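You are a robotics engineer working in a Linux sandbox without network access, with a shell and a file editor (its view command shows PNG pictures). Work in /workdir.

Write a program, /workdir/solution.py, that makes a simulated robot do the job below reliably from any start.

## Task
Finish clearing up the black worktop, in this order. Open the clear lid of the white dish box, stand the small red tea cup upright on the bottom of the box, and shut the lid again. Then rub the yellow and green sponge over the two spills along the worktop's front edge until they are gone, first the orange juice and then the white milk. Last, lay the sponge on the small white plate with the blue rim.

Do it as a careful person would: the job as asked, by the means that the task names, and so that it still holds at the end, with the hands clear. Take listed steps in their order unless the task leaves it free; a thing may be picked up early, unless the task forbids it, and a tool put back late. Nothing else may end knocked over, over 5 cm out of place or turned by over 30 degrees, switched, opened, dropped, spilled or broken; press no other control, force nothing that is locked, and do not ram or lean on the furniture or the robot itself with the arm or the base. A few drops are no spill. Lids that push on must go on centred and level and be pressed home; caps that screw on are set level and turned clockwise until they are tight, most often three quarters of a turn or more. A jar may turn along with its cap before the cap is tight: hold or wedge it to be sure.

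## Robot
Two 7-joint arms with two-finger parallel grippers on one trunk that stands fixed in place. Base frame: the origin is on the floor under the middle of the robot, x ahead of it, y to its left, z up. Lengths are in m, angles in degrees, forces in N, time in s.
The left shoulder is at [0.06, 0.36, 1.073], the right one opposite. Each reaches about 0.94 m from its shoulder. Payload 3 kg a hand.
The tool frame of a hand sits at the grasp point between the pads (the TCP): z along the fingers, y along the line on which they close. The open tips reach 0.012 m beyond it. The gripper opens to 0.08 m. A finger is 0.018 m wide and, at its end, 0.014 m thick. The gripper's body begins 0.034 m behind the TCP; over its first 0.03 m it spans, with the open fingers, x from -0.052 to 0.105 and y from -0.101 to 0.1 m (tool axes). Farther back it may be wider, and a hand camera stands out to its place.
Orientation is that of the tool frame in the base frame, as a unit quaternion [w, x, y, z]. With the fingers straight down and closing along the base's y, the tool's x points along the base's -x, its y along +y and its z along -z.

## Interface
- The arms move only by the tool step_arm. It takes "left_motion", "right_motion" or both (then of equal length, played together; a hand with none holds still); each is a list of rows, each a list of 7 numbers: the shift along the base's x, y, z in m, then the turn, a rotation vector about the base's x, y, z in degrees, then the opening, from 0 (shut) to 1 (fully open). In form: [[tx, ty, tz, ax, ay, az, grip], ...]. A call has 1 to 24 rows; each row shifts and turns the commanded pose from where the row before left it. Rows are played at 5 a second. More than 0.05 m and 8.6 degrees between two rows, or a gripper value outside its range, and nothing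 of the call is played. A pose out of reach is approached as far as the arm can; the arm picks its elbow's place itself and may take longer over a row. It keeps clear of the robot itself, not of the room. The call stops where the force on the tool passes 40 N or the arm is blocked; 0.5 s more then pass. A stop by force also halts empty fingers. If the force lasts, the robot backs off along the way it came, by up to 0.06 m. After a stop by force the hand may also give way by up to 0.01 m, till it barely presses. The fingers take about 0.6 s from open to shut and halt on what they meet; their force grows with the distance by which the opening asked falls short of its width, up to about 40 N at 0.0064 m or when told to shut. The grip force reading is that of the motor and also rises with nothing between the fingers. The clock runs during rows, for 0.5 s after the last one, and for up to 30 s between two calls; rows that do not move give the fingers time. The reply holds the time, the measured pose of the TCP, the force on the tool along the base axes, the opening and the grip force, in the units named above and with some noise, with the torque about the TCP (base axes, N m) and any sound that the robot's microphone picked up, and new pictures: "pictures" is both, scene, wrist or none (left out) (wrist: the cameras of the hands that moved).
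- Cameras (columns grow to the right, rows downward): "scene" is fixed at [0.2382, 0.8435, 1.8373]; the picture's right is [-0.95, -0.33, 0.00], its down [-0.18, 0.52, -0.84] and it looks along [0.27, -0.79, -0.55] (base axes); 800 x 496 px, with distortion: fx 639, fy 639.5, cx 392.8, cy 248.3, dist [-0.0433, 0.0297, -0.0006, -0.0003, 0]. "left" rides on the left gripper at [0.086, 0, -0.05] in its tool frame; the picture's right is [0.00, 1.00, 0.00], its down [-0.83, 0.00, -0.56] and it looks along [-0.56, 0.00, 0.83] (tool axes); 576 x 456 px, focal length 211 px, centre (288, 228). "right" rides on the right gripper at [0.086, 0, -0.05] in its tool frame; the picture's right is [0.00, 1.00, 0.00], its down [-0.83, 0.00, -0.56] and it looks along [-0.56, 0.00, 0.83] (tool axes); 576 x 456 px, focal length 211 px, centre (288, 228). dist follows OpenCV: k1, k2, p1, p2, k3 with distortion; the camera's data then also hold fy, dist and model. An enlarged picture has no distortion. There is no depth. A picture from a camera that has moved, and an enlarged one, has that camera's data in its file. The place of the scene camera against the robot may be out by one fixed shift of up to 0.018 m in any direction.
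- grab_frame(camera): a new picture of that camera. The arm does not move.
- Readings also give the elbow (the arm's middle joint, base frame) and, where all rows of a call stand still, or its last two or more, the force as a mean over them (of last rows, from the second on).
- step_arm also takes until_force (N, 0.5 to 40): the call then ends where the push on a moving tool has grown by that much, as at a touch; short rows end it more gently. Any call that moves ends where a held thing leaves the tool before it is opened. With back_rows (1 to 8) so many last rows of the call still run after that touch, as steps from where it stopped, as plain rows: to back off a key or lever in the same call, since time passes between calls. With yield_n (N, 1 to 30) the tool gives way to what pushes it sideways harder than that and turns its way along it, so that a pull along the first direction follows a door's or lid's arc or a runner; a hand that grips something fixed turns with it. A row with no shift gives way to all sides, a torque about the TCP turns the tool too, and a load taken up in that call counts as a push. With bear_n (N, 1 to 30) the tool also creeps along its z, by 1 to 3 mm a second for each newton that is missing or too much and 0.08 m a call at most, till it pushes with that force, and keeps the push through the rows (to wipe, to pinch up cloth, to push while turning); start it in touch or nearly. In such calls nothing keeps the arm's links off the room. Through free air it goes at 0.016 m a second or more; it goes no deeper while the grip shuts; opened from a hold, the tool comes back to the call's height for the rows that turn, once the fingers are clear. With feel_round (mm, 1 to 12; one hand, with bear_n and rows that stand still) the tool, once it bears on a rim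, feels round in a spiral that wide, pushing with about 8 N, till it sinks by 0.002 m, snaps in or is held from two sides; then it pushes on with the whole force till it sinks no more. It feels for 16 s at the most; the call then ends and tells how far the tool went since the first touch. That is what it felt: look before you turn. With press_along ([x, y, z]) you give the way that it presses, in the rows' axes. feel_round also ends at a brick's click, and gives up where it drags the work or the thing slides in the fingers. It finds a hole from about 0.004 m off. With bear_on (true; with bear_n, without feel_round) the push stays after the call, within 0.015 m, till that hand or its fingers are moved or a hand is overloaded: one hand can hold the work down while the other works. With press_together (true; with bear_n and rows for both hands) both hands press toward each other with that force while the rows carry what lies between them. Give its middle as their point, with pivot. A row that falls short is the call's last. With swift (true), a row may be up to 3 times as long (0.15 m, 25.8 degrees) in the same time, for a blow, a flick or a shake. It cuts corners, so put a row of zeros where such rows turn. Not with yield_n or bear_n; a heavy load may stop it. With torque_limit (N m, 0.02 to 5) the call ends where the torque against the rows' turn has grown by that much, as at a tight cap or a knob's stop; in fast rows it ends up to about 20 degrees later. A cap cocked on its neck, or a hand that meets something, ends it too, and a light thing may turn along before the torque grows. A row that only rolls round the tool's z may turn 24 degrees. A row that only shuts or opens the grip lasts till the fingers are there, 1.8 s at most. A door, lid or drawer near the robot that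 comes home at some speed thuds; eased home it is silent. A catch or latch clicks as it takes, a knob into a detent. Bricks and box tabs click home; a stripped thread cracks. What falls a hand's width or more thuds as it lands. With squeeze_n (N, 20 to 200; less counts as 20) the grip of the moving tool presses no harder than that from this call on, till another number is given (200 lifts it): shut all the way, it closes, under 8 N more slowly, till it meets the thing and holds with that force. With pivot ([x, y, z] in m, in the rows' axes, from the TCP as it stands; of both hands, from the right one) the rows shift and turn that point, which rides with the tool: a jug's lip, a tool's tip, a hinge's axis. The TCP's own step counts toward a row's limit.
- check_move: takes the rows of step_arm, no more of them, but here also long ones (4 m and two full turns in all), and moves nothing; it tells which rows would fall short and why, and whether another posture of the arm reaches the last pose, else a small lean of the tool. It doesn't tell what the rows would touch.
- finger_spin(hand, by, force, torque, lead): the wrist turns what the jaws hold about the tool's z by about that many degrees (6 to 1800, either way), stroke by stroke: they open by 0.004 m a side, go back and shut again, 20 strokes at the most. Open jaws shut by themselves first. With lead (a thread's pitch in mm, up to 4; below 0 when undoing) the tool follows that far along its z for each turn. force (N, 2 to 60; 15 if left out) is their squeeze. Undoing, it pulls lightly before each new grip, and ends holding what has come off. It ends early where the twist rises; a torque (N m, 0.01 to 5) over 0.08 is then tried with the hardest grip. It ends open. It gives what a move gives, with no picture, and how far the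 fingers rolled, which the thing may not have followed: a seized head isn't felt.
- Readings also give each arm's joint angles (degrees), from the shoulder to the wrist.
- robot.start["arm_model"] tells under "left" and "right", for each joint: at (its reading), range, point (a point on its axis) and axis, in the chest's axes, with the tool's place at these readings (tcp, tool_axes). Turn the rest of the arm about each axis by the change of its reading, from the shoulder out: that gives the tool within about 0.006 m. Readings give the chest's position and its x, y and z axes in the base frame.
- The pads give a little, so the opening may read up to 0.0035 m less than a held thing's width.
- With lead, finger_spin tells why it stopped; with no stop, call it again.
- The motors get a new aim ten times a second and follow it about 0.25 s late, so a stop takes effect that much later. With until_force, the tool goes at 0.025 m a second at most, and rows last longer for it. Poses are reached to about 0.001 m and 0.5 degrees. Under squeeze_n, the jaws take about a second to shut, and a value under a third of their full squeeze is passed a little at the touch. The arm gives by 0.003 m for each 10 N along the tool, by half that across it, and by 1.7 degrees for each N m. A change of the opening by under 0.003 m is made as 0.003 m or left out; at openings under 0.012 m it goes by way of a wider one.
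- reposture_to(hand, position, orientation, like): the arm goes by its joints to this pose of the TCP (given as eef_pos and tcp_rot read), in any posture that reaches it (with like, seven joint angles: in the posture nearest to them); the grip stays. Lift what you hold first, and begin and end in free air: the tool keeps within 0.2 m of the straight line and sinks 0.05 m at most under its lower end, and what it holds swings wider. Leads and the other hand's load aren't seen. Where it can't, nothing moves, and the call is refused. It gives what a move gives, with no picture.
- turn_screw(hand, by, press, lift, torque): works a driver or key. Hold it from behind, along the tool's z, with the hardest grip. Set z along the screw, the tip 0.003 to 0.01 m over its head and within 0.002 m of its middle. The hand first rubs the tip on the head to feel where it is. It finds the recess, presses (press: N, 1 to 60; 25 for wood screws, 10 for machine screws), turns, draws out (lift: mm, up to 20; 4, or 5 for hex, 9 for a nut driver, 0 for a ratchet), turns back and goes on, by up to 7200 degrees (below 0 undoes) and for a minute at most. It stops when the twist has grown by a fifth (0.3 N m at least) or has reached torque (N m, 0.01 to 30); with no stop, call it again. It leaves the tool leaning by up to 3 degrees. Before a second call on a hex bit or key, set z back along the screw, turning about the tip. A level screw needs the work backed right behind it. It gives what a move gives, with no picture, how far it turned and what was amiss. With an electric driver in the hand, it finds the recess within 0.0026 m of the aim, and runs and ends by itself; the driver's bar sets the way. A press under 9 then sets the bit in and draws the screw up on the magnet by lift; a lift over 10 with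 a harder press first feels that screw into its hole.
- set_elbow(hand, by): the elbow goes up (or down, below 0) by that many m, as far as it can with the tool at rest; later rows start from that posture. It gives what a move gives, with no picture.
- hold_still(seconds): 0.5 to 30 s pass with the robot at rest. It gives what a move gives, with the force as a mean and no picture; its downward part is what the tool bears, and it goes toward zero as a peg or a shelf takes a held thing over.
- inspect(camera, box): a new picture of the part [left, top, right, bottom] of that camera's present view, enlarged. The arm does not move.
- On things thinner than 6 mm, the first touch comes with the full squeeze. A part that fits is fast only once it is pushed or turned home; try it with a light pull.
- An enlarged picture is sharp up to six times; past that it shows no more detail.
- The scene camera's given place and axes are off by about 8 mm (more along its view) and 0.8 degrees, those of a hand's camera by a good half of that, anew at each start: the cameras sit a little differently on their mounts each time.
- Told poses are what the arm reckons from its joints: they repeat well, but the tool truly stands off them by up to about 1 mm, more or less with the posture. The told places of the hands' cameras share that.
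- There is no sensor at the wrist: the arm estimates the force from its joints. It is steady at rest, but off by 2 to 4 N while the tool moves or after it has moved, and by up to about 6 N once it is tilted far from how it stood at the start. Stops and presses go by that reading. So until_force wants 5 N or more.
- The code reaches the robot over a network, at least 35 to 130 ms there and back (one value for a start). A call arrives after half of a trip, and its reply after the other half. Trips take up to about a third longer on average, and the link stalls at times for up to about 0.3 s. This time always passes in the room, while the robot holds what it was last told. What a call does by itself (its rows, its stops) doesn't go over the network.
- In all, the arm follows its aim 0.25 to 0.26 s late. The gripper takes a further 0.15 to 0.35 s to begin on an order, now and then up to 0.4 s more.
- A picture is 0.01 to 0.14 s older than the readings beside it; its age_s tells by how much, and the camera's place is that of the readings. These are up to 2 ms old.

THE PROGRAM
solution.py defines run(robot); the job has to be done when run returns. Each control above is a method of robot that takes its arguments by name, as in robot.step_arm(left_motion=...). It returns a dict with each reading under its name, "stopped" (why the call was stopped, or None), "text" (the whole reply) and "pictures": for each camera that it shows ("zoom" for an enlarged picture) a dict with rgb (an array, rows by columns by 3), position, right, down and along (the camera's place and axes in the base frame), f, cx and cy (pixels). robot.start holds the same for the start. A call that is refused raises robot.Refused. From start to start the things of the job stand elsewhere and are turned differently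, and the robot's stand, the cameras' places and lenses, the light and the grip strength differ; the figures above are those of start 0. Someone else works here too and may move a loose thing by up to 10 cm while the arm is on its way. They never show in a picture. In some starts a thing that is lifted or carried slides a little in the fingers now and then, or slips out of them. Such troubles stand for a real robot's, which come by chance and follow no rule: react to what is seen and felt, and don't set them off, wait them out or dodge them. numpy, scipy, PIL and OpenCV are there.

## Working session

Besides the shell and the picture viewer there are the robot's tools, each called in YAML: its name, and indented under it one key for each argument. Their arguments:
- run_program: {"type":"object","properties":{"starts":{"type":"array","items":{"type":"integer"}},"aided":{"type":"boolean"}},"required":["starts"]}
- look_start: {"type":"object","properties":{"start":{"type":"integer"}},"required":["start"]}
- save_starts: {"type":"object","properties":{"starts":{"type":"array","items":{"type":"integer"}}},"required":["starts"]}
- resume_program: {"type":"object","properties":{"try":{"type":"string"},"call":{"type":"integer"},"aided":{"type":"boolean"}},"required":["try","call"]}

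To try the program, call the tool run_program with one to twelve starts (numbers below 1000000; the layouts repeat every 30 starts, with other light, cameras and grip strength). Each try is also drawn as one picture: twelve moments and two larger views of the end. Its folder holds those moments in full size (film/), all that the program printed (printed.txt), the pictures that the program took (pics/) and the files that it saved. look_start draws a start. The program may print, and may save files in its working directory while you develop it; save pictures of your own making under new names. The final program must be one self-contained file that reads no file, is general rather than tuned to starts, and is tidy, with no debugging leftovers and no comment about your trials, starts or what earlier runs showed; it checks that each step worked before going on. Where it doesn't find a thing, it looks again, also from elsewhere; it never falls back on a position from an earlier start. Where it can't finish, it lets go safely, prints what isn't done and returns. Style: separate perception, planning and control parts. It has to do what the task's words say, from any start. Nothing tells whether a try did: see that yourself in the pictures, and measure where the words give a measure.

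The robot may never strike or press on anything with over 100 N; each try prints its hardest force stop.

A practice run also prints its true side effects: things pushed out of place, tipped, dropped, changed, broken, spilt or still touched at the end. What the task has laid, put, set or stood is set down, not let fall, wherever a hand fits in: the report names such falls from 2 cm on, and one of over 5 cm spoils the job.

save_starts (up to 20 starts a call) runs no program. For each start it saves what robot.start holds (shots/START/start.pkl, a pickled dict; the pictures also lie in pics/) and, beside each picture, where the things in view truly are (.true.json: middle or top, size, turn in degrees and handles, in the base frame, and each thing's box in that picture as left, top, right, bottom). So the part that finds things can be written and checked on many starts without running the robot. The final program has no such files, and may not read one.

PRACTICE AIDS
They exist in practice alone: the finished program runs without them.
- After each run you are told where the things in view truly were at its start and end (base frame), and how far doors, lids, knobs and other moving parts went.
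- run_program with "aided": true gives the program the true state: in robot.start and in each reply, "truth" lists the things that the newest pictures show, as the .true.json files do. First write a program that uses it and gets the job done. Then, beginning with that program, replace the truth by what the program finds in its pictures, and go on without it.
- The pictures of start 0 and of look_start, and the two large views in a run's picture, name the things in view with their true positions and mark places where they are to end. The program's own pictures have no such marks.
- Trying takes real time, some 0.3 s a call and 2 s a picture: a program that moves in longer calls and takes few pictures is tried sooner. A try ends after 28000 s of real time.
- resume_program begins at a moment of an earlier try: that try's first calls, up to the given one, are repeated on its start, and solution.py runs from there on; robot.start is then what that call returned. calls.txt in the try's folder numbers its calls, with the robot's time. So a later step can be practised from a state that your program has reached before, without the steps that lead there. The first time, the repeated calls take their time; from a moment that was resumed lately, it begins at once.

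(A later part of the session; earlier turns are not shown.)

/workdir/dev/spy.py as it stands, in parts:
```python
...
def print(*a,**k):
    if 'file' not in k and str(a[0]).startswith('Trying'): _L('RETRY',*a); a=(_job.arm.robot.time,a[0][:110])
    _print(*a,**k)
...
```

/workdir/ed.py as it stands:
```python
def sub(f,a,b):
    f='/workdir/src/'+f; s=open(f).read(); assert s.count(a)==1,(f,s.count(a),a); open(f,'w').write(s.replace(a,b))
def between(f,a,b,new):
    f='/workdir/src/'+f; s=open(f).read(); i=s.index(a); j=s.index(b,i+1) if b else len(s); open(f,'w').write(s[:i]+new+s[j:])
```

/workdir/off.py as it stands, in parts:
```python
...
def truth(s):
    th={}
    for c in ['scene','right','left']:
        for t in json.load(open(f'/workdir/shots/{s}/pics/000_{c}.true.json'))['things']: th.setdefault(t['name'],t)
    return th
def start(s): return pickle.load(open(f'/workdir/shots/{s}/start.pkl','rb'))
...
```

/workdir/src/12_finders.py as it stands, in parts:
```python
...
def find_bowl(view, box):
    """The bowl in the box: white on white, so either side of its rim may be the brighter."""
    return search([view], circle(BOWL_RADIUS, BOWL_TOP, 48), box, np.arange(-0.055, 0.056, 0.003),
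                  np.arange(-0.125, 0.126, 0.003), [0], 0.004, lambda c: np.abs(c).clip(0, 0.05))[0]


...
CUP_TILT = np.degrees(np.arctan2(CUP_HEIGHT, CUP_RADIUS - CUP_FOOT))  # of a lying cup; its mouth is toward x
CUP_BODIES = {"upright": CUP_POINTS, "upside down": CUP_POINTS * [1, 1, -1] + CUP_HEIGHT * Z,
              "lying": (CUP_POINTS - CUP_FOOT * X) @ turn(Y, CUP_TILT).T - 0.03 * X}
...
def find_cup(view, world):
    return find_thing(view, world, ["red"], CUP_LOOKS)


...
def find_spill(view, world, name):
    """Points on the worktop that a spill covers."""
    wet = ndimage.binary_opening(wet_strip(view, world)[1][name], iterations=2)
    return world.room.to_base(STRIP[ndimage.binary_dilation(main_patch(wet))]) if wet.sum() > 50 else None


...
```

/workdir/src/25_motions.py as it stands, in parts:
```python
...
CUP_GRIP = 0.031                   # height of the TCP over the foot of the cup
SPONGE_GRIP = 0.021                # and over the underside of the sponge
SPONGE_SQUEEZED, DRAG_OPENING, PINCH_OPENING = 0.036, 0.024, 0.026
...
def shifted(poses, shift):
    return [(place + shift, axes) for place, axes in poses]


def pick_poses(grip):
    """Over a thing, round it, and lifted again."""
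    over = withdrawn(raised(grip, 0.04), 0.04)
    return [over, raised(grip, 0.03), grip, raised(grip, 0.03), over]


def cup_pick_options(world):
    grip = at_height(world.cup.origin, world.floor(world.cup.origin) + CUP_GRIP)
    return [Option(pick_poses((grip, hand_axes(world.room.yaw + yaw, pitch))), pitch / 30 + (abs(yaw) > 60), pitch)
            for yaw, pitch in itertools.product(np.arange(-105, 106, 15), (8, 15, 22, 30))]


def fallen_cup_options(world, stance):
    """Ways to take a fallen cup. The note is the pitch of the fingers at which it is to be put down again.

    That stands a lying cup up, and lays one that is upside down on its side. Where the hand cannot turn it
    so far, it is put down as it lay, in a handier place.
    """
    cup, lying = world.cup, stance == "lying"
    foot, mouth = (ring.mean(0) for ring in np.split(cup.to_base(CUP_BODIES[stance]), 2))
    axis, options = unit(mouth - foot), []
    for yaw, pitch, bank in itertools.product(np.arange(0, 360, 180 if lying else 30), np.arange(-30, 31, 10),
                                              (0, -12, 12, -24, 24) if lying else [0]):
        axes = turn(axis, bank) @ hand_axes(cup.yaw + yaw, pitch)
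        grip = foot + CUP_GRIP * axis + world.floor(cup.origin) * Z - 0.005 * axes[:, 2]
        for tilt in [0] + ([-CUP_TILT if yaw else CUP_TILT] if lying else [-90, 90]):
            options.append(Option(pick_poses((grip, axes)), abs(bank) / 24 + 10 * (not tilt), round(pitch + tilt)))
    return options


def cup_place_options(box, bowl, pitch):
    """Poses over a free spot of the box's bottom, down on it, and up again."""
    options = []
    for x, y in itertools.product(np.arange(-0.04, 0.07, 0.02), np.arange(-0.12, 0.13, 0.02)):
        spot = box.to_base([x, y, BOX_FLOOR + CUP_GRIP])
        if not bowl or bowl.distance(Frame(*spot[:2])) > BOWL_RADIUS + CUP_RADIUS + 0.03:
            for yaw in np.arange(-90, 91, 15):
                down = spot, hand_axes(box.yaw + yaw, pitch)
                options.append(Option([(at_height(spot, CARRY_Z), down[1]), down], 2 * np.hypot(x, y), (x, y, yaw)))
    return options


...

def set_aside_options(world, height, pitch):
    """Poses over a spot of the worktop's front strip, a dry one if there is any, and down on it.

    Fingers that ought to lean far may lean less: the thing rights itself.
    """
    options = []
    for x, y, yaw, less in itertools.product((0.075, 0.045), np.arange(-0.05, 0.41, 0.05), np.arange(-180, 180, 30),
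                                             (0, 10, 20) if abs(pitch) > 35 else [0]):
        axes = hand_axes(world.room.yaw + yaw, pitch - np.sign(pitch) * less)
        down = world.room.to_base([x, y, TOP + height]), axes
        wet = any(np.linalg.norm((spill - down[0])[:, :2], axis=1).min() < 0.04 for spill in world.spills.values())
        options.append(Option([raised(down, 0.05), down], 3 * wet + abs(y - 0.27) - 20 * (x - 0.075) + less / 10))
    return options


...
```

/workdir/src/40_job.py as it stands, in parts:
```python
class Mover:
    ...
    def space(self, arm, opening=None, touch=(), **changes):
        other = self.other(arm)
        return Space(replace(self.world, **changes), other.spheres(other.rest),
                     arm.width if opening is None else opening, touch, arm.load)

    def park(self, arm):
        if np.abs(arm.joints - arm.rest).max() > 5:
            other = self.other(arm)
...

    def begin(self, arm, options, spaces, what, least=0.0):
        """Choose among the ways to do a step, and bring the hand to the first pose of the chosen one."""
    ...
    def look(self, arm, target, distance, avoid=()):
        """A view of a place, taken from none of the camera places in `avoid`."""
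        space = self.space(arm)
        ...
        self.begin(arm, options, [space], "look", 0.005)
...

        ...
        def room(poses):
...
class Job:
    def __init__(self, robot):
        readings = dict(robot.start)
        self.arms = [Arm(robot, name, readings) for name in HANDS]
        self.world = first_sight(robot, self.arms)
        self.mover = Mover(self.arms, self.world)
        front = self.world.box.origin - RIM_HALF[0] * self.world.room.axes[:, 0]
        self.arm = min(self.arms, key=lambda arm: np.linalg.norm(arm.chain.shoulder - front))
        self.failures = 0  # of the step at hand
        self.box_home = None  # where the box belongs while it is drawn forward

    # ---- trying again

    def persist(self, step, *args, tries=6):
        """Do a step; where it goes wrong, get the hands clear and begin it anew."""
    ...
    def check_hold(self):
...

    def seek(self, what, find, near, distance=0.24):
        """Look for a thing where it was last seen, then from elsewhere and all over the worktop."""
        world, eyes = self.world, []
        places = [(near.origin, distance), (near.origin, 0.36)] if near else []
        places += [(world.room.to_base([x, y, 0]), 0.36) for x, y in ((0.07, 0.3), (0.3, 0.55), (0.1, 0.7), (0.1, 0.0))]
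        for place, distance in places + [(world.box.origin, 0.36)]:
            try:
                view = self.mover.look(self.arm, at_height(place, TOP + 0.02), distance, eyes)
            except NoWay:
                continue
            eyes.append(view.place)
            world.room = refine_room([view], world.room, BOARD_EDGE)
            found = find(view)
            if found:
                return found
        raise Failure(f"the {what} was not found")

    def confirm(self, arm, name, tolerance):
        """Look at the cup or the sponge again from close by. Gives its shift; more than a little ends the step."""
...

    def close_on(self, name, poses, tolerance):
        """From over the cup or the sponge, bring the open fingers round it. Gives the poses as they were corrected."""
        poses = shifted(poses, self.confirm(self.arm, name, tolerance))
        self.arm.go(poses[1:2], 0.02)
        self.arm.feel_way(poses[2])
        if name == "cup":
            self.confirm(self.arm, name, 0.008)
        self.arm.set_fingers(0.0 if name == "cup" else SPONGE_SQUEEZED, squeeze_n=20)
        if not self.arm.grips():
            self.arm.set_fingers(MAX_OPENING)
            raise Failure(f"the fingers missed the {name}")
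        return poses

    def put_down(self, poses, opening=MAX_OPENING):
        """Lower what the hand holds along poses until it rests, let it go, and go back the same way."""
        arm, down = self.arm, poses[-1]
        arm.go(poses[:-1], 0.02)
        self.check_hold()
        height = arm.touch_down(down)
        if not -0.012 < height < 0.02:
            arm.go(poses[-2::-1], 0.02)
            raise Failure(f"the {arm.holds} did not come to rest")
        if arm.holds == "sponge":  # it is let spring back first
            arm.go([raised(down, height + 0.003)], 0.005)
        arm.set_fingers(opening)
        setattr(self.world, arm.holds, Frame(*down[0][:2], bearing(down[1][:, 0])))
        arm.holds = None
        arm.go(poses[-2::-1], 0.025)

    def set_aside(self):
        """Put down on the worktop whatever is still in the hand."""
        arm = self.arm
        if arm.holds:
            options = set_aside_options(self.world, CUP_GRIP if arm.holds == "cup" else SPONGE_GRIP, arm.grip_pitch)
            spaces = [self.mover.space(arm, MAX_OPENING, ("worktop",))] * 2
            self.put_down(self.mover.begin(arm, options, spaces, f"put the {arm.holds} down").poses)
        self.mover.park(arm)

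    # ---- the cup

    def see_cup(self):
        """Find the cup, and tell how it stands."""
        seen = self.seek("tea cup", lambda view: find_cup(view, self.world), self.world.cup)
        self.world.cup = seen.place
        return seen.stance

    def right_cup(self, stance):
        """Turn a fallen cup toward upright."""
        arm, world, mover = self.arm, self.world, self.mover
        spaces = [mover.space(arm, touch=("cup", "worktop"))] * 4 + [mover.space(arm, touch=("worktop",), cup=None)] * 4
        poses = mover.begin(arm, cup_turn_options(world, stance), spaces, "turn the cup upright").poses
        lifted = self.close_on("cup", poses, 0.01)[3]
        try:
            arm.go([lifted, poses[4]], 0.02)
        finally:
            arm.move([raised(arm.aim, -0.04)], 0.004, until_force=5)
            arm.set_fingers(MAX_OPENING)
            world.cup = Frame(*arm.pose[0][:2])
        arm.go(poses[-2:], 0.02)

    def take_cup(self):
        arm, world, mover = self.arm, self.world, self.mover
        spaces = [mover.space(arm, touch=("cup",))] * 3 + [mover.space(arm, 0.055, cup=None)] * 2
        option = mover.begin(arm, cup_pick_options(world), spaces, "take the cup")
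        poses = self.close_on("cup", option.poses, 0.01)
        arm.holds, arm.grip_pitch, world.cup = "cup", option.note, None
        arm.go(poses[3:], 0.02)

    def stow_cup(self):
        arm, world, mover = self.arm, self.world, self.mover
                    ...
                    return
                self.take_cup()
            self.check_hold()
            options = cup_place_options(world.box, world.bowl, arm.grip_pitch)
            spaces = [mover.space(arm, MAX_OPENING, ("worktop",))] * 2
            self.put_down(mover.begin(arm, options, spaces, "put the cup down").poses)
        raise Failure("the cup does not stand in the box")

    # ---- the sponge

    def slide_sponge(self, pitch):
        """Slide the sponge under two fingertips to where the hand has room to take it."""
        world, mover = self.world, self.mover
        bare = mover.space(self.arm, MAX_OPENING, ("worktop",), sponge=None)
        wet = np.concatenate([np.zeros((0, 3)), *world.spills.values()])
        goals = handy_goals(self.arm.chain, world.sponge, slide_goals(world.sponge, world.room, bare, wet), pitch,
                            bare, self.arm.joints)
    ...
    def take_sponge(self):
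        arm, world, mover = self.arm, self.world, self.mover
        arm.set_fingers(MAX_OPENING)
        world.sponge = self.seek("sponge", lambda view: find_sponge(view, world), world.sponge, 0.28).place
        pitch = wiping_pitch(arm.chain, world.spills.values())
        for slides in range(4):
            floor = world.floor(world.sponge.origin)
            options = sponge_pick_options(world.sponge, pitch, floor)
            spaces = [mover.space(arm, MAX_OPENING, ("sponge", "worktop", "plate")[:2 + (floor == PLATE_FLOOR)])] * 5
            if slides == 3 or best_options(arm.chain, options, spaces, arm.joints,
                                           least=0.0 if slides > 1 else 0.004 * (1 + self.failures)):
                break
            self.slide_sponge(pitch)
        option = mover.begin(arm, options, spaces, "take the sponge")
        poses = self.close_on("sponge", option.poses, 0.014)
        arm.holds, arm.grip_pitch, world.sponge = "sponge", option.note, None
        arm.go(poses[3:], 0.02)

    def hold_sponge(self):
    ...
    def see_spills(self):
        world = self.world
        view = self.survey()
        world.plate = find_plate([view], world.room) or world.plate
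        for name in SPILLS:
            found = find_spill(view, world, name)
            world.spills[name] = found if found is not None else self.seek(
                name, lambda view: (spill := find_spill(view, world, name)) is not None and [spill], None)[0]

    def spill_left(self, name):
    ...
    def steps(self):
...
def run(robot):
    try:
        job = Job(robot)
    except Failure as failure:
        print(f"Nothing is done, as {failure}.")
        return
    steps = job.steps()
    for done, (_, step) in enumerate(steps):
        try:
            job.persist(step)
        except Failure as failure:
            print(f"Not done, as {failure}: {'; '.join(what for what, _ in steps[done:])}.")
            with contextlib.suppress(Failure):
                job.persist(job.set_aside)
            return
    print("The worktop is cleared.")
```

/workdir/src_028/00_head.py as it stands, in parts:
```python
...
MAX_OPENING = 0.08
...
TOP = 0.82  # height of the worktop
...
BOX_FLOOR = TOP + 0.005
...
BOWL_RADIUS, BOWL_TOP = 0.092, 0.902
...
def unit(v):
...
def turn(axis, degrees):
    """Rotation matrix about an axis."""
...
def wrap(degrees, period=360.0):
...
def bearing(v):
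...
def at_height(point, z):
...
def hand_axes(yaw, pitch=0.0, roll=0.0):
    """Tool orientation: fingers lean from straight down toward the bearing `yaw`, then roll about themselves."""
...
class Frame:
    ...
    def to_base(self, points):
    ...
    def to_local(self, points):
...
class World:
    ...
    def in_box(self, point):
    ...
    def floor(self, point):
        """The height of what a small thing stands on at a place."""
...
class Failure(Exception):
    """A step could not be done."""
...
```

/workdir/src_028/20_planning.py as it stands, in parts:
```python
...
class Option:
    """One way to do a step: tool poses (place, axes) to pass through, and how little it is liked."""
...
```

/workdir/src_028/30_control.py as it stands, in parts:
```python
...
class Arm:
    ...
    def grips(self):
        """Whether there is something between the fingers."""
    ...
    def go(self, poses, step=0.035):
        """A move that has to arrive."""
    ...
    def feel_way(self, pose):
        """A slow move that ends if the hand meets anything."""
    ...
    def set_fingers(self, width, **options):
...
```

```bash
cd /workdir; python3 - <<'EOF'
from ed import *
between('25_motions.py','def cup_pick_options','def cup_place_options','''def cup_pick_options(world):
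    grip = at_height(world.cup.origin, world.floor(world.cup.origin) + CUP_GRIP)
    return [Option(pick_poses((grip, hand_axes(world.room.yaw + yaw, pitch))), pitch / 30 + (abs(yaw) > 60), pitch)
            for yaw, pitch in itertools.product(np.arange(-105, 106, 15), (8, 15, 22, 30))]


def fallen_cup_options(world, stance):
    """Ways to take a fallen cup. The note is the pitch of the fingers at which it is to be put down again.

    That stands a lying cup up, and lays one that is upside down on its side. Where the hand cannot turn it
    so far, it is put down as it lay, in a handier place.
    """
    cup, lying = world.cup, stance == "lying"
    foot, mouth = (ring.mean(0) for ring in np.split(cup.to_base(CUP_BODIES[stance]), 2))
    axis, options = unit(mouth - foot), []
    for yaw, pitch, bank in itertools.product(np.arange(0, 360, 180 if lying else 30), np.arange(-40, 41, 10),
                                              (0, -12, 12, -24, 24) if lying else [0]):
        axes = turn(axis, bank) @ hand_axes(cup.yaw + yaw, pitch)
        grip = foot + CUP_GRIP * axis + world.floor(cup.origin) * Z - 0.005 * axes[:, 2]
        for tilt in [0] + ([-CUP_TILT if yaw else CUP_TILT] if lying else [-90, 90]):
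            if abs(pitch + tilt) < 85:
                cost = abs(bank) / 24 + max(abs(pitch + tilt) - 50, 0) / 10 + 10 * (not tilt)
                options.append(Option(pick_poses((grip, axes)), cost, pitch + tilt))
    return options


''')
f='40_job.py'
between(f,'    def close_on','    def put_down','''    def take(self, name, option, tolerance):
        """From over the cup or the sponge, bring the open fingers round it, grip it and lift it."""
        arm = self.arm
        poses = shifted(option.poses, self.confirm(arm, name, tolerance))
        arm.go(poses[1:2], 0.02)
        arm.feel_way(poses[2])
        if name == "cup" and self.cup_stance == "upright":
            self.confirm(arm, name, 0.008)
        arm.set_fingers(0.0 if name == "cup" else SPONGE_SQUEEZED, squeeze_n=20)
        if not arm.grips():
            arm.set_fingers(MAX_OPENING)
            raise Failure(f"the fingers missed the {name}")
        arm.holds, arm.grip_pitch = name, option.note
        setattr(self.world, name, None)
        arm.go(poses[3:], 0.02)

''')
between(f,'    def set_aside','    # ---- the sponge','''    def set_aside(self):
        """Put down on the worktop whatever is in the hand."""
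        arm = self.arm
        if arm.holds:
            options = set_aside_options(self.world, CUP_GRIP if arm.holds == "cup" else SPONGE_GRIP, arm.grip_pitch)
            spaces = [self.mover.space(arm, MAX_OPENING, ("worktop",))] * 2
            self.put_down(self.mover.begin(arm, options, spaces, f"put the {arm.holds} down").poses)

    def let_go(self):
        self.set_aside()
        self.mover.park(self.arm)

    # ---- the cup

    def see_cup(self):
        """Find the cup and see how it stands. If it seems to have fallen, that is checked from nearer by."""
        for distance in (0.24, 0.19):
            seen = self.seek("tea cup", lambda view: find_cup(view, self.world), self.world.cup, distance)
            self.world.cup, self.cup_stance = seen.place, seen.stance
            if seen.stance == "upright":
                return

    def take_cup(self):
        arm, world, mover = self.arm, self.world, self.mover
        fallen = self.cup_stance != "upright"
        options = fallen_cup_options(world, self.cup_stance) if fallen else cup_pick_options(world)
        spaces = [mover.space(arm, touch=("cup", "worktop"))] * 3 + [mover.space(arm, 0.055, ("worktop",), cup=None)] * 2
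        self.take("cup", mover.begin(arm, options, spaces, "take the cup"), 0.01)

    def stow_cup(self):
        """Stand the cup in the box. One that has fallen over is first stood up on the worktop."""
        arm, world, mover = self.arm, self.world, self.mover
        if not arm.holds:
            arm.set_fingers(MAX_OPENING)
            world.bowl = find_bowl(mover.look(arm, world.box.to_base([-0.02, 0, BOX_FLOOR]), 0.36), world.box)
        for _ in range(7):
            if not arm.holds:
                self.see_cup()
                if (self.cup_stance == "upright" and world.in_box(world.cup.origin)
                        and world.cup.distance(world.bowl) > BOWL_RADIUS / 2):
                    return
                self.take_cup()
            self.check_hold()
            if self.cup_stance == "upright":
                options = cup_place_options(world.box, world.bowl, arm.grip_pitch)
                spaces = [mover.space(arm, MAX_OPENING, ("worktop",))] * 2
                self.put_down(mover.begin(arm, options, spaces, "put the cup down").poses)
            else:
                self.set_aside()
        raise Failure("the cup does not stand in the box")

''')
sub(f,'''        option = mover.begin(arm, options, spaces, "take the sponge")
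        poses = self.close_on("sponge", option.poses, 0.014)
        arm.holds, arm.grip_pitch, world.sponge = "sponge", option.note, None
        arm.go(poses[3:], 0.02)
''','''        self.take("sponge", mover.begin(arm, options, spaces, "take the sponge"), 0.014)
''')
sub(f,'''        self.failures = 0  # of the step at hand
        self.box_home = None  # where the box belongs while it is drawn forward
''','''        self.failures = 0     # of the step at hand
        self.box_home = None  # where the box belongs while it is drawn forward
        self.cup_stance = None
''')
sub(f,'job.persist(job.set_aside)','job.persist(job.let_go)')
sub(f,'''            found = find(view)
            if found:
                return found''','''            found = find(view)
            if found is not None:
                return found''')
sub(f,'''            found = find_spill(view, world, name)
            world.spills[name] = found if found is not None else self.seek(
                name, lambda view: (spill := find_spill(view, world, name)) is not None and [spill], None)[0]
''','''            spill = find_spill(view, world, name)
            if spill is None:
                spill = self.seek(name, lambda other: find_spill(other, world, name))
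            world.spills[name] = spill
''')
sub(f,'def seek(self, what, find, near, distance=0.24):','def seek(self, what, find, near=None, distance=0.24):')
EOF
cat > dev/dropcup.py <<'EOF'

def PATCH(job,steps):
    import zlib
    arm,world=job.arm,job.world
    rng=np.random.default_rng(zlib.crc32(arm.robot.start['pictures']['left']['rgb'].tobytes()))
    mode=MODES[int(rng.integers(len(MODES)))]
    old=job.take_cup; done=[]
    def take_cup():
        old()
        if done: return
        done.append(1); print('DROP mode',mode)
        if mode=='tilt':
            p,a=arm.aim; yaw=bearing(-a[:,0]); arm.go([(at_height(p,TOP+0.10),hand_axes(yaw,arm.grip_pitch+rng.uniform(30,45)))])
        elif mode=='high':
            p,a=arm.aim; arm.go([(at_height(p,TOP+0.22)-0.01*world.room.axes[:,0],a)])
        elif mode=='box':
            o=job.mover.begin(arm,cup_place_options(world.box,world.bowl,arm.grip_pitch),[job.mover.space(arm,MAX_OPENING,("worktop",))]*2,'x')
        g=arm.grip; arm.set_fingers(0.075); arm.set_fingers(g*MAX_OPENING)
    job.take_cup=take_cup
    see=job.see_cup
    def see_cup():
        see(); t=arm.robot.th.get('tea cup',{}); print('seen',job.cup_stance,world.room.to_local(world.cup.origin)[:2].round(3),round(wrap(world.cup.yaw-world.room.yaw)),'truth',world.room.to_local(t['centre']).round(3),{k:v for k,v in t.items() if k not in('name','centre','box','size')})
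    job.see_cup=see_cup
    return steps[:2]
MODES=['tilt','high','box']
EOF
./mkc.sh dev/spy.py dev/dropcup.py && echo ok; python3 -c "
from off import *
print(truth(0)['tea cup'])"
```

```text
ok
{'name': 'tea cup', 'centre': [0.557, -0.305, 0.842], 'size': [0.06, 0.06, 0.045], 'yaw': 177.0, 'tilt': 0, 'foot_top_z': [0.82, 0.865], 'box': [425, 317, 449, 343]}
```

run_program:
  starts: [0,1,2,3,4,5]
  aided: true

```text
start 0: the program ran to its end; ended at 120 s after 71 calls; force stops 0; side effects: none; picture: runs/029_start0/film.png
truly, at the start (base frame, m): dish box lid middle [0.787, -0.335, 1.081], turned to -0.0 degrees (shut 0.0, open 80.0); tea cup middle [0.557, -0.305, 0.842], turned 177.0 degrees; dish box top [0.79, -0.335, 0.825], turned -90.0 degrees; sponge middle [0.816, 0.001, 0.836]; plate middle [0.57, -0.03, 0.831], turned -90.0 degrees; cooker hood fan switch middle [0.602, 0.145, 1.559], slid to -0.0 (shut 0.0, open 0.014); cooker hood light switch middle [0.602, 0.185, 1.559], slid to -0.0 (shut 0.0, open 0.014)
truly, at the end (base frame, m): dish box lid middle [0.996, -0.336, 1.16], turned to 76.3 degrees (shut 0.0, open 80.0); tea cup middle [0.811, -0.296, 0.847], turned 101.0 degrees; dish box top [0.793, -0.334, 0.825], turned -90.0 degrees; sponge middle [0.816, 0.001, 0.836]; plate middle [0.57, -0.03, 0.831], turned -90.0 degrees; dish box middle [0.793, -0.334, 0.904], turned -90.0 degrees; noodle bowl middle [0.762, -0.447, 0.864], turned -90.0 degrees
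truly, parts that move: dish box lid turns from 0 (shut) to 80 (open) degrees: -0 at the start, -0 to 76.3 on the way, 76.3 at the end; cooker hood fan switch slides from 0 (shut) to 14 (open) mm: -0 at the start, -0 to -0 on the way, -0 at the end; cooker hood light switch slides from 0 (shut) to 14 (open) mm: -0 at the start, -0 to -0 on the way, -0 at the end; dish cupboard door turns from 0 (shut) to 88 (open) degrees: 0 at the start, 0 to 0 on the way, 0 at the end; bowl cupboard door turns from 0 (shut) to 92 (open) degrees: 0 at the start, 0 to 0 on the way, 0 at the end; gas hob right knob turns from 0 (shut) to 160 (open) degrees: 0 at the start, 0 to 0 on the way, 0 at the end
seen upright [0.069 0.254] -1 truth [0.069 0.254 0.842] {'yaw': 177.0, 'tilt': 0, 'foot_top_z': [0.82, 0.865]}
DROP mode high
77.2 Trying again, as the cup is not in the hand.
seen upright [0.053 0.255] 0 truth [0.053 0.255 0.842] {'yaw': 177.0, 'tilt': 0, 'foot_top_z': [0.82, 0.865]}
seen upright [0.323 0.265] 6 truth [0.322 0.265 0.847] {'yaw': 101.0, 'tilt': 0, 'foot_top_z': [0.825, 0.87]}
The worktop is cleared.
cpu 13

start 1: the program ran to its end; ended at 85 s after 54 calls; force stops 0; side effects: tea cup tipped; tea cup was dropped, not set down; tea cup was let fall 19 cm into its place; picture: runs/029_start1/film.png
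truly, at the start (base frame, m): dish box lid middle [0.687, -0.285, 1.081], turned to -0.0 degrees (shut 0.0, open 80.0); tea cup middle [0.418, -0.244, 0.842], turned -9.0 degrees; dish box top [0.69, -0.285, 0.825], turned -90.0 degrees; sponge middle [0.687, 0.009, 0.836]; plate middle [0.47, 0.02, 0.831], turned -90.0 degrees; cooker hood fan switch middle [0.502, 0.195, 1.559], slid to -0.0 (shut 0.0, open 0.014); cooker hood light switch middle [0.502, 0.235, 1.559], slid to -0.0 (shut 0.0, open 0.014)
truly, at the end (base frame, m): dish box lid middle [0.894, -0.285, 1.16], turned to 76.2 degrees (shut 0.0, open 80.0); tea cup middle [0.76, -0.252, 0.847], turned -74.0 degrees; dish box top [0.691, -0.285, 0.825], turned -90.0 degrees; sponge middle [0.687, 0.009, 0.836]; plate middle [0.47, 0.02, 0.831], turned -90.0 degrees; dish box middle [0.691, -0.285, 0.904], turned -90.0 degrees; noodle bowl middle [0.66, -0.398, 0.864], turned -90.0 degrees
truly, parts that move: dish box lid turns from 0 (shut) to 80 (open) degrees: -0 at the start, -0 to 76.2 on the way, 76.2 at the end; cooker hood fan switch slides from 0 (shut) to 14 (open) mm: -0 at the start, -0 to -0 on the way, -0 at the end; cooker hood light switch slides from 0 (shut) to 14 (open) mm: -0 at the start, -0 to -0 on the way, -0 at the end; cooker hood grease filter turns from 0 (shut) to 80 (open) degrees: 0 at the start, 0 to 0 on the way, 0 at the end; dish cupboard door turns from 0 (shut) to 88 (open) degrees: 0 at the start, 0 to 0 on the way, 0 at the end; bowl cupboard door turns from 0 (shut) to 92 (open) degrees: 0 at the start, 0 to 0 on the way, 0 at the end
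seen upright [0.031 0.262] 0 truth [0.032 0.261 0.842] {'yaw': -9.0, 'tilt': 0, 'foot_top_z': [0.82, 0.865]}
DROP mode box
74.0 Trying again, as the cup is not in the hand.
seen upright [0.367 0.253] 34 truth [0.374 0.251 0.847] {'yaw': -74.0, 'tilt': 77, 'foot_top_z': [0.804, 0.89]}
The worktop is cleared.
cpu 10

start 2: the program ran to its end; ended at 90 s after 54 calls; force stops 0; side effects: tea cup was dropped, not set down; tea cup was let fall 19 cm into its place; picture: runs/029_start2/film.png
truly, at the start (base frame, m): dish box lid middle [0.687, -0.335, 1.081], turned to -0.0 degrees (shut 0.0, open 80.0); tea cup middle [0.462, -0.306, 0.842], turned 2.0 degrees; dish box top [0.69, -0.335, 0.825], turned -90.0 degrees; sponge middle [0.661, -0.051, 0.836]; plate middle [0.47, -0.03, 0.831], turned -90.0 degrees; cooker hood fan switch middle [0.502, 0.145, 1.559], slid to -0.0 (shut 0.0, open 0.014); cooker hood light switch middle [0.502, 0.185, 1.559], slid to -0.0 (shut 0.0, open 0.014)
truly, at the end (base frame, m): dish box lid middle [0.894, -0.335, 1.16], turned to 76.1 degrees (shut 0.0, open 80.0); tea cup middle [0.706, -0.299, 0.847], turned -73.0 degrees; dish box top [0.691, -0.335, 0.825], turned -90.0 degrees; sponge middle [0.661, -0.051, 0.836]; plate middle [0.47, -0.03, 0.831], turned -90.0 degrees; dish box middle [0.691, -0.335, 0.904], turned -90.0 degrees; noodle bowl middle [0.661, -0.448, 0.864], turned -90.0 degrees; dish cupboard door middle [0.706, -0.735, 1.106], turned to 0.0 degrees (shut 0.0, open 88.0)
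truly, parts that move: dish box lid turns from 0 (shut) to 80 (open) degrees: -0 at the start, -0 to 76.1 on the way, 76.1 at the end; cooker hood fan switch slides from 0 (shut) to 14 (open) mm: -0 at the start, -0 to -0 on the way, -0 at the end; cooker hood light switch slides from 0 (shut) to 14 (open) mm: -0 at the start, -0 to -0 on the way, -0 at the end; cooker hood grease filter turns from 0 (shut) to 80 (open) degrees: 0 at the start, 0 to 0 on the way, 0 at the end; dish cupboard door turns from 0 (shut) to 88 (open) degrees: 0 at the start, 0 to 0 on the way, 0 at the end; bowl cupboard door turns from 0 (shut) to 92 (open) degrees: 0 at the start, 0 to 0 on the way, 0 at the end
seen upright [0.075 0.255] 2 truth [0.077 0.255 0.842] {'yaw': 2.0, 'tilt': 0, 'foot_top_z': [0.82, 0.865]}
DROP mode box
81.6 Trying again, as the cup is not in the hand.
seen upright [0.319 0.262] 5 truth [0.321 0.263 0.847] {'yaw': -73.0, 'tilt': 0, 'foot_top_z': [0.825, 0.87]}
The worktop is cleared.
cpu 9

start 3: the program ran to its end; ended at 129 s after 84 calls; force stops 0; side effects: none; picture: runs/029_start3/film.png
truly, at the start (base frame, m): dish box lid middle [0.758, 0.355, 1.081], turned to -0.0 degrees (shut 0.0, open 80.0); tea cup middle [0.561, 0.197, 0.842], turned -138.0 degrees; dish box top [0.76, 0.357, 0.825], turned -45.0 degrees; sponge middle [0.547, 0.579, 0.836]; plate middle [0.389, 0.417, 0.831], turned -45.0 degrees; cooker hood fan switch middle [0.288, 0.564, 1.559], slid to -0.0 (shut 0.0, open 0.014); cooker hood light switch middle [0.26, 0.592, 1.559], slid to -0.0 (shut 0.0, open 0.014)
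truly, at the end (base frame, m): dish box lid middle [0.907, 0.503, 1.159], turned to 76.5 degrees (shut 0.0, open 80.0); tea cup middle [0.742, 0.402, 0.847], turned 171.0 degrees; dish box top [0.762, 0.359, 0.825], turned -45.0 degrees; sponge middle [0.547, 0.579, 0.836]; plate middle [0.389, 0.417, 0.831], turned -45.0 degrees; dish box middle [0.762, 0.359, 0.904], turned -45.0 degrees; noodle bowl middle [0.82, 0.257, 0.864], turned -45.0 degrees; sink tap spout middle [0.556, -0.869, 1.097], turned to 0.0 degrees (shut -5.0, open 90.0)
truly, parts that move: dish box lid turns from 0 (shut) to 80 (open) degrees: -0 at the start, -0 to 76.5 on the way, 76.5 at the end; cooker hood fan switch slides from 0 (shut) to 14 (open) mm: -0 at the start, -0 to -0 on the way, -0 at the end; cooker hood light switch slides from 0 (shut) to 14 (open) mm: -0 at the start, -0 to -0 on the way, -0 at the end; sink tap spout turns from -5 (shut) to 90 (open) degrees: 0 at the start, 0 to 0 on the way, 0 at the end; dish cupboard door turns from 0 (shut) to 88 (open) degrees: 0 at the start, 0 to 0 on the way, 0 at the end; bowl cupboard door turns from 0 (shut) to 92 (open) degrees: 0 at the start, 0 to 0 on the way, 0 at the end
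seen upright [0.05  0.247] -40 truth [0.049 0.246 0.842] {'yaw': -138.0, 'tilt': 0, 'foot_top_z': [0.82, 0.865]}
57.9 Trying again, as the cup has moved.
seen upright [0.089 0.34 ] -52 truth [0.088 0.34  0.842] {'yaw': -130.0, 'tilt': 0, 'foot_top_z': [0.82, 0.865]}
DROP mode high
89.1 Trying again, as the cup is not in the hand.
seen upright [0.072 0.343] -51 truth [0.072 0.343 0.842] {'yaw': -129.0, 'tilt': 0, 'foot_top_z': [0.82, 0.865]}
seen upright [0.322 0.265] -40 truth [0.322 0.264 0.847] {'yaw': 171.0, 'tilt': 0, 'foot_top_z': [0.825, 0.87]}
The worktop is cleared.
cpu 15

start 4: the program ran to its end; ended at 189 s after 132 calls; force stops 0; side effects: none; picture: runs/029_start4/film.png
truly, at the start (base frame, m): dish box lid middle [0.687, -0.285, 1.081], turned to -0.0 degrees (shut 0.0, open 80.0); tea cup middle [0.449, -0.24, 0.842], turned -90.0 degrees; dish box top [0.69, -0.285, 0.825], turned -90.0 degrees; sponge middle [0.748, 0.027, 0.836]; plate middle [0.47, 0.02, 0.831], turned -90.0 degrees; cooker hood fan switch middle [0.502, 0.195, 1.559], slid to -0.0 (shut 0.0, open 0.014); cooker hood light switch middle [0.502, 0.235, 1.559], slid to -0.0 (shut 0.0, open 0.014)
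truly, at the end (base frame, m): dish box lid middle [0.896, -0.286, 1.16], turned to 76.2 degrees (shut 0.0, open 80.0); tea cup middle [0.513, -0.23, 0.842], turned -87.0 degrees; dish box top [0.693, -0.285, 0.825], turned -90.0 degrees; sponge middle [0.748, 0.027, 0.836]; plate middle [0.47, 0.02, 0.831], turned -90.0 degrees
truly, parts that move: dish box lid turns from 0 (shut) to 80 (open) degrees: -0 at the start, -0 to 76.2 on the way, 76.2 at the end; cooker hood fan switch slides from 0 (shut) to 14 (open) mm: -0 at the start, -0 to -0 on the way, -0 at the end; cooker hood light switch slides from 0 (shut) to 14 (open) mm: -0 at the start, -0 to -0 on the way, -0 at the end; dish cupboard door turns from 0 (shut) to 88 (open) degrees: 0 at the start, 0 to 0 on the way, 0 at the end; bowl cupboard door turns from 0 (shut) to 92 (open) degrees: 0 at the start, 0 to 0 on the way, 0 at the end; gas hob right knob turns from 0 (shut) to 160 (open) degrees: 0 at the start, 0 to 0 on the way, 0 at the end
seen upright [0.059 0.265] 3 truth [0.059 0.264 0.842] {'yaw': -90.0, 'tilt': 0, 'foot_top_z': [0.82, 0.865]}
59.4 Trying again, as the cup has moved.
seen upright [0.123 0.275] -3 truth [0.123 0.274 0.842] {'yaw': -87.0, 'tilt': 0, 'foot_top_z': [0.82, 0.865]}
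89.8 Trying again, as the cup has moved.
seen upright [0.122 0.276] 16 truth [0.123 0.275 0.842] {'yaw': -87.0, 'tilt': 0, 'foot_top_z': [0.82, 0.865]}
113.8 Trying again, as the cup has moved.
seen upright [0.122 0.276] 25 truth [0.123 0.275 0.842] {'yaw': -87.0, 'tilt': 0, 'foot_top_z': [0.82, 0.865]}
138.2 Trying again, as the cup has moved.
seen upright [0.122 0.277] 16 truth [0.123 0.276 0.842] {'yaw': -87.0, 'tilt': 0, 'foot_top_z': [0.82, 0.865]}
159.3 Trying again, as the cup has moved.
seen upright [0.122 0.276] 6 truth [0.123 0.275 0.842] {'yaw': -87.0, 'tilt': 0, 'foot_top_z': [0.82, 0.865]}
Not done, as the cup has moved: stand the cup in the box.
cpu 16

start 5: the program ran to its end; ended at 144 s after 93 calls; force stops 0; side effects: none; picture: runs/029_start5/film.png
truly, at the start (base frame, m): dish box lid middle [0.737, -0.335, 1.081], turned to -0.0 degrees (shut 0.0, open 80.0); tea cup middle [0.526, -0.296, 0.842], turned -89.0 degrees; dish box top [0.74, -0.335, 0.825], turned -90.0 degrees; sponge middle [0.712, -0.017, 0.836]; plate middle [0.52, -0.03, 0.831], turned -90.0 degrees; cooker hood fan switch middle [0.552, 0.145, 1.559], slid to -0.0 (shut 0.0, open 0.014); cooker hood light switch middle [0.552, 0.185, 1.559], slid to -0.0 (shut 0.0, open 0.014)
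truly, at the end (base frame, m): dish box lid middle [0.944, -0.335, 1.159], turned to 76.3 degrees (shut 0.0, open 80.0); tea cup middle [0.754, -0.295, 0.847], turned -5.0 degrees; dish box top [0.74, -0.335, 0.825], turned -90.0 degrees; sponge middle [0.712, -0.017, 0.836]; plate middle [0.52, -0.03, 0.831], turned -90.0 degrees; dish box middle [0.74, -0.335, 0.904], turned -90.0 degrees; noodle bowl middle [0.71, -0.448, 0.864], turned -90.0 degrees
truly, parts that move: dish box lid turns from 0 (shut) to 80 (open) degrees: -0 at the start, -0 to 76.3 on the way, 76.3 at the end; cooker hood fan switch slides from 0 (shut) to 14 (open) mm: -0 at the start, -0 to -0 on the way, -0 at the end; cooker hood light switch slides from 0 (shut) to 14 (open) mm: -0 at the start, -0 to -0 on the way, -0 at the end; cooker hood grease filter turns from 0 (shut) to 80 (open) degrees: 0 at the start, 0 to 0 on the way, 0 at the end; dish cupboard door turns from 0 (shut) to 88 (open) degrees: 0 at the start, 0 to 0 on the way, 0 at the end; bowl cupboard door turns from 0 (shut) to 92 (open) degrees: 0 at the start, 0 to 0 on the way, 0 at the end; gas hob right knob turns from 0 (shut) to 160 (open) degrees: 0 at the start, 0 to 0 on the way, 0 at the end
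seen upright [0.091 0.262] 1 truth [0.092 0.262 0.842] {'yaw': -89.0, 'tilt': 0, 'foot_top_z': [0.82, 0.865]}
65.5 Trying again, as the cup has moved.
seen lying [0.049 0.206] 176 truth [0.062 0.204 0.842] {'yaw': -91.0, 'tilt': 74, 'foot_top_z': [0.802, 0.882]}
DROP mode box
93.6 Trying again, as the right arm has no way to x.
seen upright [0.077 0.3  ] 0 truth [0.078 0.301 0.842] {'yaw': 74.0, 'tilt': 0, 'foot_top_z': [0.82, 0.865]}
seen upright [0.319 0.261] -6 truth [0.32  0.262 0.847] {'yaw': -5.0, 'tilt': 0, 'foot_top_z': [0.825, 0.87]}
The worktop is cleared.
cpu 16
```

```bash
cd /workdir; for s in 3 4 5; do echo == $s; sed -n '/STEP stand/,$p' runs/029_start$s/log.txt | head -42 | cut -c1-200 | sed 's/ q \[.*\]//' ; done
```

```text
== 3
STEP stand the cup in the box
24 48.0 step_arm left {} [0.552, 0.154, 1.339] F [1.0, 0.9, 0.4] w 0.08 0.2  {}
25 49.6 reposture_to left {} [0.6382, 0.1378, 1.3901] F [-0.8, 0.5, -1.6] w 0.08 0.0  {}
26 51.2 reposture_to left {} [0.7269, 0.3285, 1.107] F [0.6, 0.9, -1.2] w 0.08 0.0  {}
27 52.0 step_arm left {} [0.7273, 0.3289, 1.1065] F [1.2, 0.8, -1.0] w 0.08 0.3  {}
   view 3 look<stow_cup
       find_bowl Frame(x=0.8207348812027396, y=0.2584598290912661, yaw=45.50985595743881)
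29 54.4 reposture_to left {} [0.5613, 0.2039, 1.0061] F [-0.2, 0.7, -0.5] w 0.08 0.0  {}
30 55.2 step_arm left {} [0.5617, 0.2041, 1.0061] F [-0.1, 0.8, -0.7] w 0.08 0.0  {}
   view 4 look<seek
       find_cup Sighting(place=Frame(x=0.5601494209657641, y=0.19816856639800068, yaw=5.040512712720592), stance='upright', error=0.0004074787056061373)
32 57.1 reposture_to left {} [0.5553, 0.1953, 0.9308] F [-0.5, 0.9, -1.0] w 0.08 0.0  {}
33 57.9 step_arm left {} [0.5552, 0.1954, 0.9309] F [-0.6, 0.8, -1.1] w 0.08 0.2  {}
   view 5 confirm<take
       find_cup Sighting(place=Frame(x=0.5229606082704248, y=0.2916803709082018, yaw=5.815626140675534), stance='upright', error=0.0008523692758801899)
RETRY Trying again, as the cup has moved.
STEP stand the cup in the box
35 59.4 step_arm left {} [0.5552, 0.1954, 0.9309] F [-0.5, 0.8, -1.1] w 0.08 0.2  {}
36 61.6 reposture_to left {} [0.6577, 0.1013, 1.1106] F [0.4, 1.5, -0.3] w 0.08 0.0  {}
37 63.1 reposture_to left {} [0.7271, 0.3303, 1.1069] F [-0.6, 1.5, -1.1] w 0.08 0.1  {}
38 63.9 step_arm left {} [0.7275, 0.3285, 1.1069] F [-0.1, 1.5, -1.0] w 0.08 0.1  {}
   view 6 look<stow_cup
       find_bowl Frame(x=0.8207348812027396, y=0.2584598290912661, yaw=45.50985595743881)
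40 65.7 reposture_to left {} [0.6395, 0.2862, 1.0644] F [-1.0, 1.2, -1.0] w 0.08 0.1  {}
41 67.3 reposture_to left {} [0.5294, 0.2987, 1.0061] F [-0.4, 1.4, 0.1] w 0.08 0.0  {}
42 68.1 step_arm left {} [0.5295, 0.2985, 1.0064] F [-0.1, 1.4, -0.1] w 0.08 0.0  {}
   view 7 look<seek
       find_cup Sighting(place=Frame(x=0.5240092521598141, y=0.28932220354163063, yaw=-6.695583263228928), stance='upright', error=0.0003885984981881421)
44 70.1 reposture_to left {} [0.4411, 0.1457, 0.9231] F [0.1, 1.5, -1.1] w 0.08 0.0  {}
45 71.4 reposture_to left {} [0.5157, 0.2841, 0.9296] F [-2.3, 0.3, -0.6] w 0.08 0.0  {}
46 72.2 step_arm left {} [0.5152, 0.2842, 0.9296] F [-2.2, 0.4, -0.6] w 0.08 0.0  {}
   view 8 confirm<take
       find_cup Sighting(place=Frame(x=0.5242386885847341, y=0.2897582851412963, yaw=24.177253568255335), stance='upright', error=0.0007116897040433578)
48 73.8 step_arm left {} [0.5236, 0.2896, 0.8811] F [-0.2, 1.2, 0.4] w 0.08 0.0  {}
49 75.7 step_arm left {'until_force': 10} [0.5236, 0.2899, 0.851] F [-0.8, 1.6, -0.6] w 0.08 0.0  {}
   view 9 confirm<take
       find_cup Sighting(place=Frame(x=0.526965672396859, y=0.2920456899652754, yaw=-11.675759516227762), stance='upright', error=0.0016922975269476653)
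51 78.6 step_arm left {'squeeze_n': 20} [0.5245, 0.2895, 0.8511] F [-1.2, 2.0, -0.7] w 0.0515 18.0  {}
52 80.2 step_arm left {} [0.515, 0.2849, 0.9292] F [-0.3, -0.9, -2.3] w 0.0515 17.7  {}
53 81.6 step_arm left {} [0.5075, 0.2778, 1.0397] F [0.2, 1.1, -1.7] w 0.0515 17.8  {}
54 83.0 step_arm left {} [0.5074, 0.2777, 1.0402] F [0.1, 1.1, -0.9] w 0.0747 0.2  {}
55 87.0 step_arm left {} [0.5074, 0.2778, 1.0402] F [0.1, 1.1, -0.9] w 0.0 28.1  {}
== 4
STEP stand the cup in the box
24 45.7 step_arm right {} [0.3975, -0.2794, 1.3387] F [-0.3, -0.2, 0.1] w 0.08 0.0  {}
25 47.6 reposture_to right {} [0.5213, -0.2446, 1.271] F [1.4, -1.5, 1.1] w 0.08 0.0  {}
26 49.2 reposture_to right {} [0.649, -0.282, 1.1069] F [0.0, 0.4, 1.3] w 0.08 0.0  {}
27 50.0 step_arm right {} [0.649, -0.2822, 1.1071] F [0.2, 0.9, -1.3] w 0.08 0.0  {}
   view 3 look<stow_cup
       find_bowl Frame(x=0.6613553030864405, y=-0.3976962399461619, yaw=-0.1254811491419318)
29 52.4 reposture_to right {} [0.4603, -0.239, 1.0065] F [0.5, 0.7, 1.0] w 0.08 0.1  {}
30 53.1 step_arm right {} [0.4606, -0.2391, 1.0064] F [0.5, 0.9, 0.9] w 0.08 0.1  {}
   view 4 look<seek
       find_cup Sighting(place=Frame(x=0.4489636732860401, y=-0.23855327075783272, yaw=2.760139443800535), stance='upright', error=0.0005804025568504809)
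32 55.2 reposture_to right {} [0.443, -0.2384, 0.9304] F [0.4, 0.7, 0.2] w 0.08 0.1  {}
33 56.0 step_arm right {} [0.4431, -0.2385, 0.9304] F [0.5, 0.9, 0.2] w 0.08 0.0  {}
   view 5 confirm<take
       find_cup Sighting(place=Frame(x=0.44778706170433424, y=-0.2391378522876475, yaw=4.629736890392316), stance='upright', error=0.0003951254806312184)
35 57.4 step_arm right {} [0.4477, -0.2389, 0.881] F [0.0, -0.6, 1.3] w 0.08 0.1  {}
36 59.4 step_arm right {'until_force': 10} [0.4484, -0.2392, 0.8513] F [0.5, 0.1, 0.0] w 0.08 0.0  {}
   view 6 confirm<take
       find_cup Sighting(place=Frame(x=0.491606059699283, y=-0.2310362936074612, yaw=3.3512644820763393), stance='lying', error=0.0018228496768147911)
RETRY Trying again, as the cup has moved.
STEP stand the cup in the box
38 60.7 step_arm right {} [0.4484, -0.2392, 0.8512] F [0.4, 0.1, 0.2] w 0.08 0.1  {}
39 63.0 reposture_to right {} [0.1865, -0.0547, 0.8516] F [0.9, 0.3, 0.8] w 0.08 0.0  {}
40 64.8 reposture_to right {} [0.3912, 0.1457, 0.96] F [-0.7, 0.9, 1.4] w 0.08 0.1  {}
41 67.3 reposture_to right {} [0.71, 0.1063, 1.0592] F [-1.2, 1.6, 1.4] w 0.08 0.0  {}
42 69.0 reposture_to right {} [0.7145, -0.0445, 1.0561] F [0.4, 1.7, 0.3] w 0.08 0.0  {}
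43 70.7 reposture_to right {} [0.6492, -0.2815, 1.1071] F [-1.4, 0.2, 0.3] w 0.08 0.0  {}
44 72.2 step_arm right {} [0.6487, -0.2825, 1.1067] F [-0.5, 0.5, 0.5] w 0.08 0.0  {}
   view 7 look<stow_cup
       find_bowl Frame(x=0.6613553030864405, y=-0.3976962399461619, yaw=-0.1254811491419318)
46 73.9 reposture_to right {} [0.5748, -0.25, 1.1176] F [0.8, -0.8, 0.5] w 0.08 0.0  {}
47 75.3 reposture_to right {} [0.5008, -0.2312, 1.006] F [0.6, 0.0, 0.3] w 0.08 0.0  {}
48 76.1 step_arm right {} [0.5008, -0.2315, 1.0063] F [0.2, 0.3, -0.4] w 0.08 0.0  {}
   view 8 look<seek
       find_cup Sighting(place=Frame(x=0.5126924293871657, y=-0.22875821083455591, yaw=-2.5703603561268547), stance='upright', error=0.0004896323916339304)
50 78.4 reposture_to right {} [0.4903, -0.1432, 1.0376] F [-0.4, 0.9, -0.2] w 0.08 0.1  {}
51 80.1 reposture_to right {} [0.4464, -0.0941, 0.9757] F [1.8, 0.5, -0.9] w 0.08 0.1  {}
52 81.6 reposture_to right {} [0.4933, -0.2241, 0.9261] F [-0.2, 1.5, 0.1] w 0.08 0.0  {}
53 82.4 step_arm right {} [0.4932, -0.2236, 0.9262] F [-0.5, 1.5, 0.4] w 0.08 0.1  {}
   view 9 confirm<take
       find_cup Sighting(place=Frame(x=0.5118156567395721, y=-0.22907916646627596, yaw=13.827682724574176), stance='upright', error=0.0009265880574322784)
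55 83.9 step_arm right {} [0.5119, -0.2295, 0.8803] F [-1.0, 0.9, 1.0] w 0.08 0.0  {}
== 5
STEP stand the cup in the box
23 45.4 step_arm right {} [0.4462, -0.3352, 1.3386] F [-0.5, 0.0, -0.4] w 0.0796 0.1  {}
24 47.3 reposture_to right {} [0.5831, -0.3324, 1.2593] F [-0.3, 0.1, 0.7] w 0.0796 0.0  {}
25 49.1 reposture_to right {} [0.6904, -0.3339, 1.1067] F [-0.2, 0.3, 0.1] w 0.0796 0.1  {}
26 49.9 step_arm right {} [0.6905, -0.3339, 1.1065] F [-0.1, 0.6, 0.1] w 0.0796 0.2  {}
   view 3 look<stow_cup
       find_bowl Frame(x=0.7100283351724124, y=-0.4470732286159044, yaw=0.4857014640983051)
28 51.7 reposture_to right {} [0.623, -0.1809, 1.1861] F [-0.3, 0.1, -0.1] w 0.0796 0.1  {}
29 53.2 reposture_to right {} [0.5371, -0.2958, 1.0062] F [-0.1, 0.8, -1.0] w 0.0796 0.1  {}
30 54.0 step_arm right {} [0.5379, -0.2963, 1.0061] F [-0.4, 0.2, -1.0] w 0.0796 0.0  {}
   view 4 look<seek
       find_cup Sighting(place=Frame(x=0.524850155951708, y=-0.2963578990864144, yaw=1.2339579541543668), stance='upright', error=0.0002023337586498126)
32 56.2 reposture_to right {} [0.4735, -0.1592, 0.952] F [0.4, -0.6, 0.1] w 0.0796 0.1  {}
33 57.4 reposture_to right {} [0.5141, -0.2965, 0.9289] F [0.3, 1.1, 1.1] w 0.0796 0.1  {}
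34 58.2 step_arm right {} [0.5141, -0.2964, 0.93] F [0.3, 0.7, 0.4] w 0.0796 0.0  {}
   view 5 confirm<take
       find_cup Sighting(place=Frame(x=0.5243019470295596, y=-0.29632933005464734, yaw=-4.887404437878731), stance='upright', error=0.0005198663775895463)
36 59.7 step_arm right {} [0.5246, -0.2968, 0.8808] F [0.0, -0.5, 1.0] w 0.0796 0.0  {}
37 61.7 step_arm right {'until_force': 10} [0.5247, -0.2965, 0.8511] F [-0.7, -0.5, 0.9] w 0.0796 0.0  {}
   view 6 confirm<take
       find_cup Sighting(place=Frame(x=0.5364944701135085, y=-0.35393304630428, yaw=13.60710624882093), stance='upright', error=0.0030806025344946625)
39 65.5 step_arm right {'until_force': 20} [0.4543, -0.2966, 0.8502] F [0.5, 0.1, 0.6] w 0.0796 0.0  {}
RETRY Trying again, as the cup has moved.
STEP stand the cup in the box
40 66.5 step_arm right {} [0.4541, -0.2966, 0.85] F [0.7, 0.3, 0.4] w 0.0796 0.1  {}
41 68.8 reposture_to right {} [0.3774, 0.0014, 0.9652] F [-1.1, -0.9, 1.5] w 0.0796 0.1  {}
42 70.2 reposture_to right {} [0.6252, -0.2706, 1.154] F [-0.7, 0.7, 1.6] w 0.0796 0.0  {}
43 72.1 reposture_to right {} [0.7133, -0.3599, 1.1336] F [-1.1, 0.7, 0.5] w 0.0796 0.0  {}
44 74.0 reposture_to right {} [0.6906, -0.3345, 1.1069] F [-0.9, -0.3, 0.2] w 0.0796 0.0  {}
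45 74.8 step_arm right {} [0.6906, -0.3344, 1.1066] F [-0.6, -0.1, -0.1] w 0.0796 0.2  {}
   view 7 look<stow_cup
       find_bowl Frame(x=0.7100283351724124, y=-0.4470732286159044, yaw=0.4857014640983051)
47 76.7 reposture_to right {} [0.601, -0.2753, 1.1821] F [-1.0, -1.0, -0.7] w 0.0796 0.2  {}
48 78.1 reposture_to right {} [0.5457, -0.3537, 1.0062] F [1.1, 0.0, 0.9] w 0.0796 0.1  {}
49 79.0 step_arm right {} [0.5458, -0.3536, 1.0062] F [1.0, 0.0, 0.6] w 0.0796 0.0  {}
   view 8 look<seek
       find_cup Sighting(place=Frame(x=0.48308518575727694, y=-0.35160074595219715, yaw=175.68071817728944), stance='lying', error=0.0005177051187652443)
51 80.4 reposture_to right {} [0.4934, -0.3518, 1.0032] F [0.7, -0.1, -1.0] w 0.0796 0.0  {}
52 81.2 step_arm right {} [0.4937, -0.3518, 1.0033] F [0.6, 0.0, -0.8] w 0.0796 0.0  {}
   view 9 look<seek
       find_cup Sighting(place=Frame(x=0.48298281007061505, y=-0.3515724238071085, yaw=176.09462304752412), stance='lying', error=0.00043143844425386517)
54 83.5 reposture_to right {} [0.4803, -0.3514, 0.9292] F [-0.4, 0.1, 1.4] w 0.0796 0.1  {}
```

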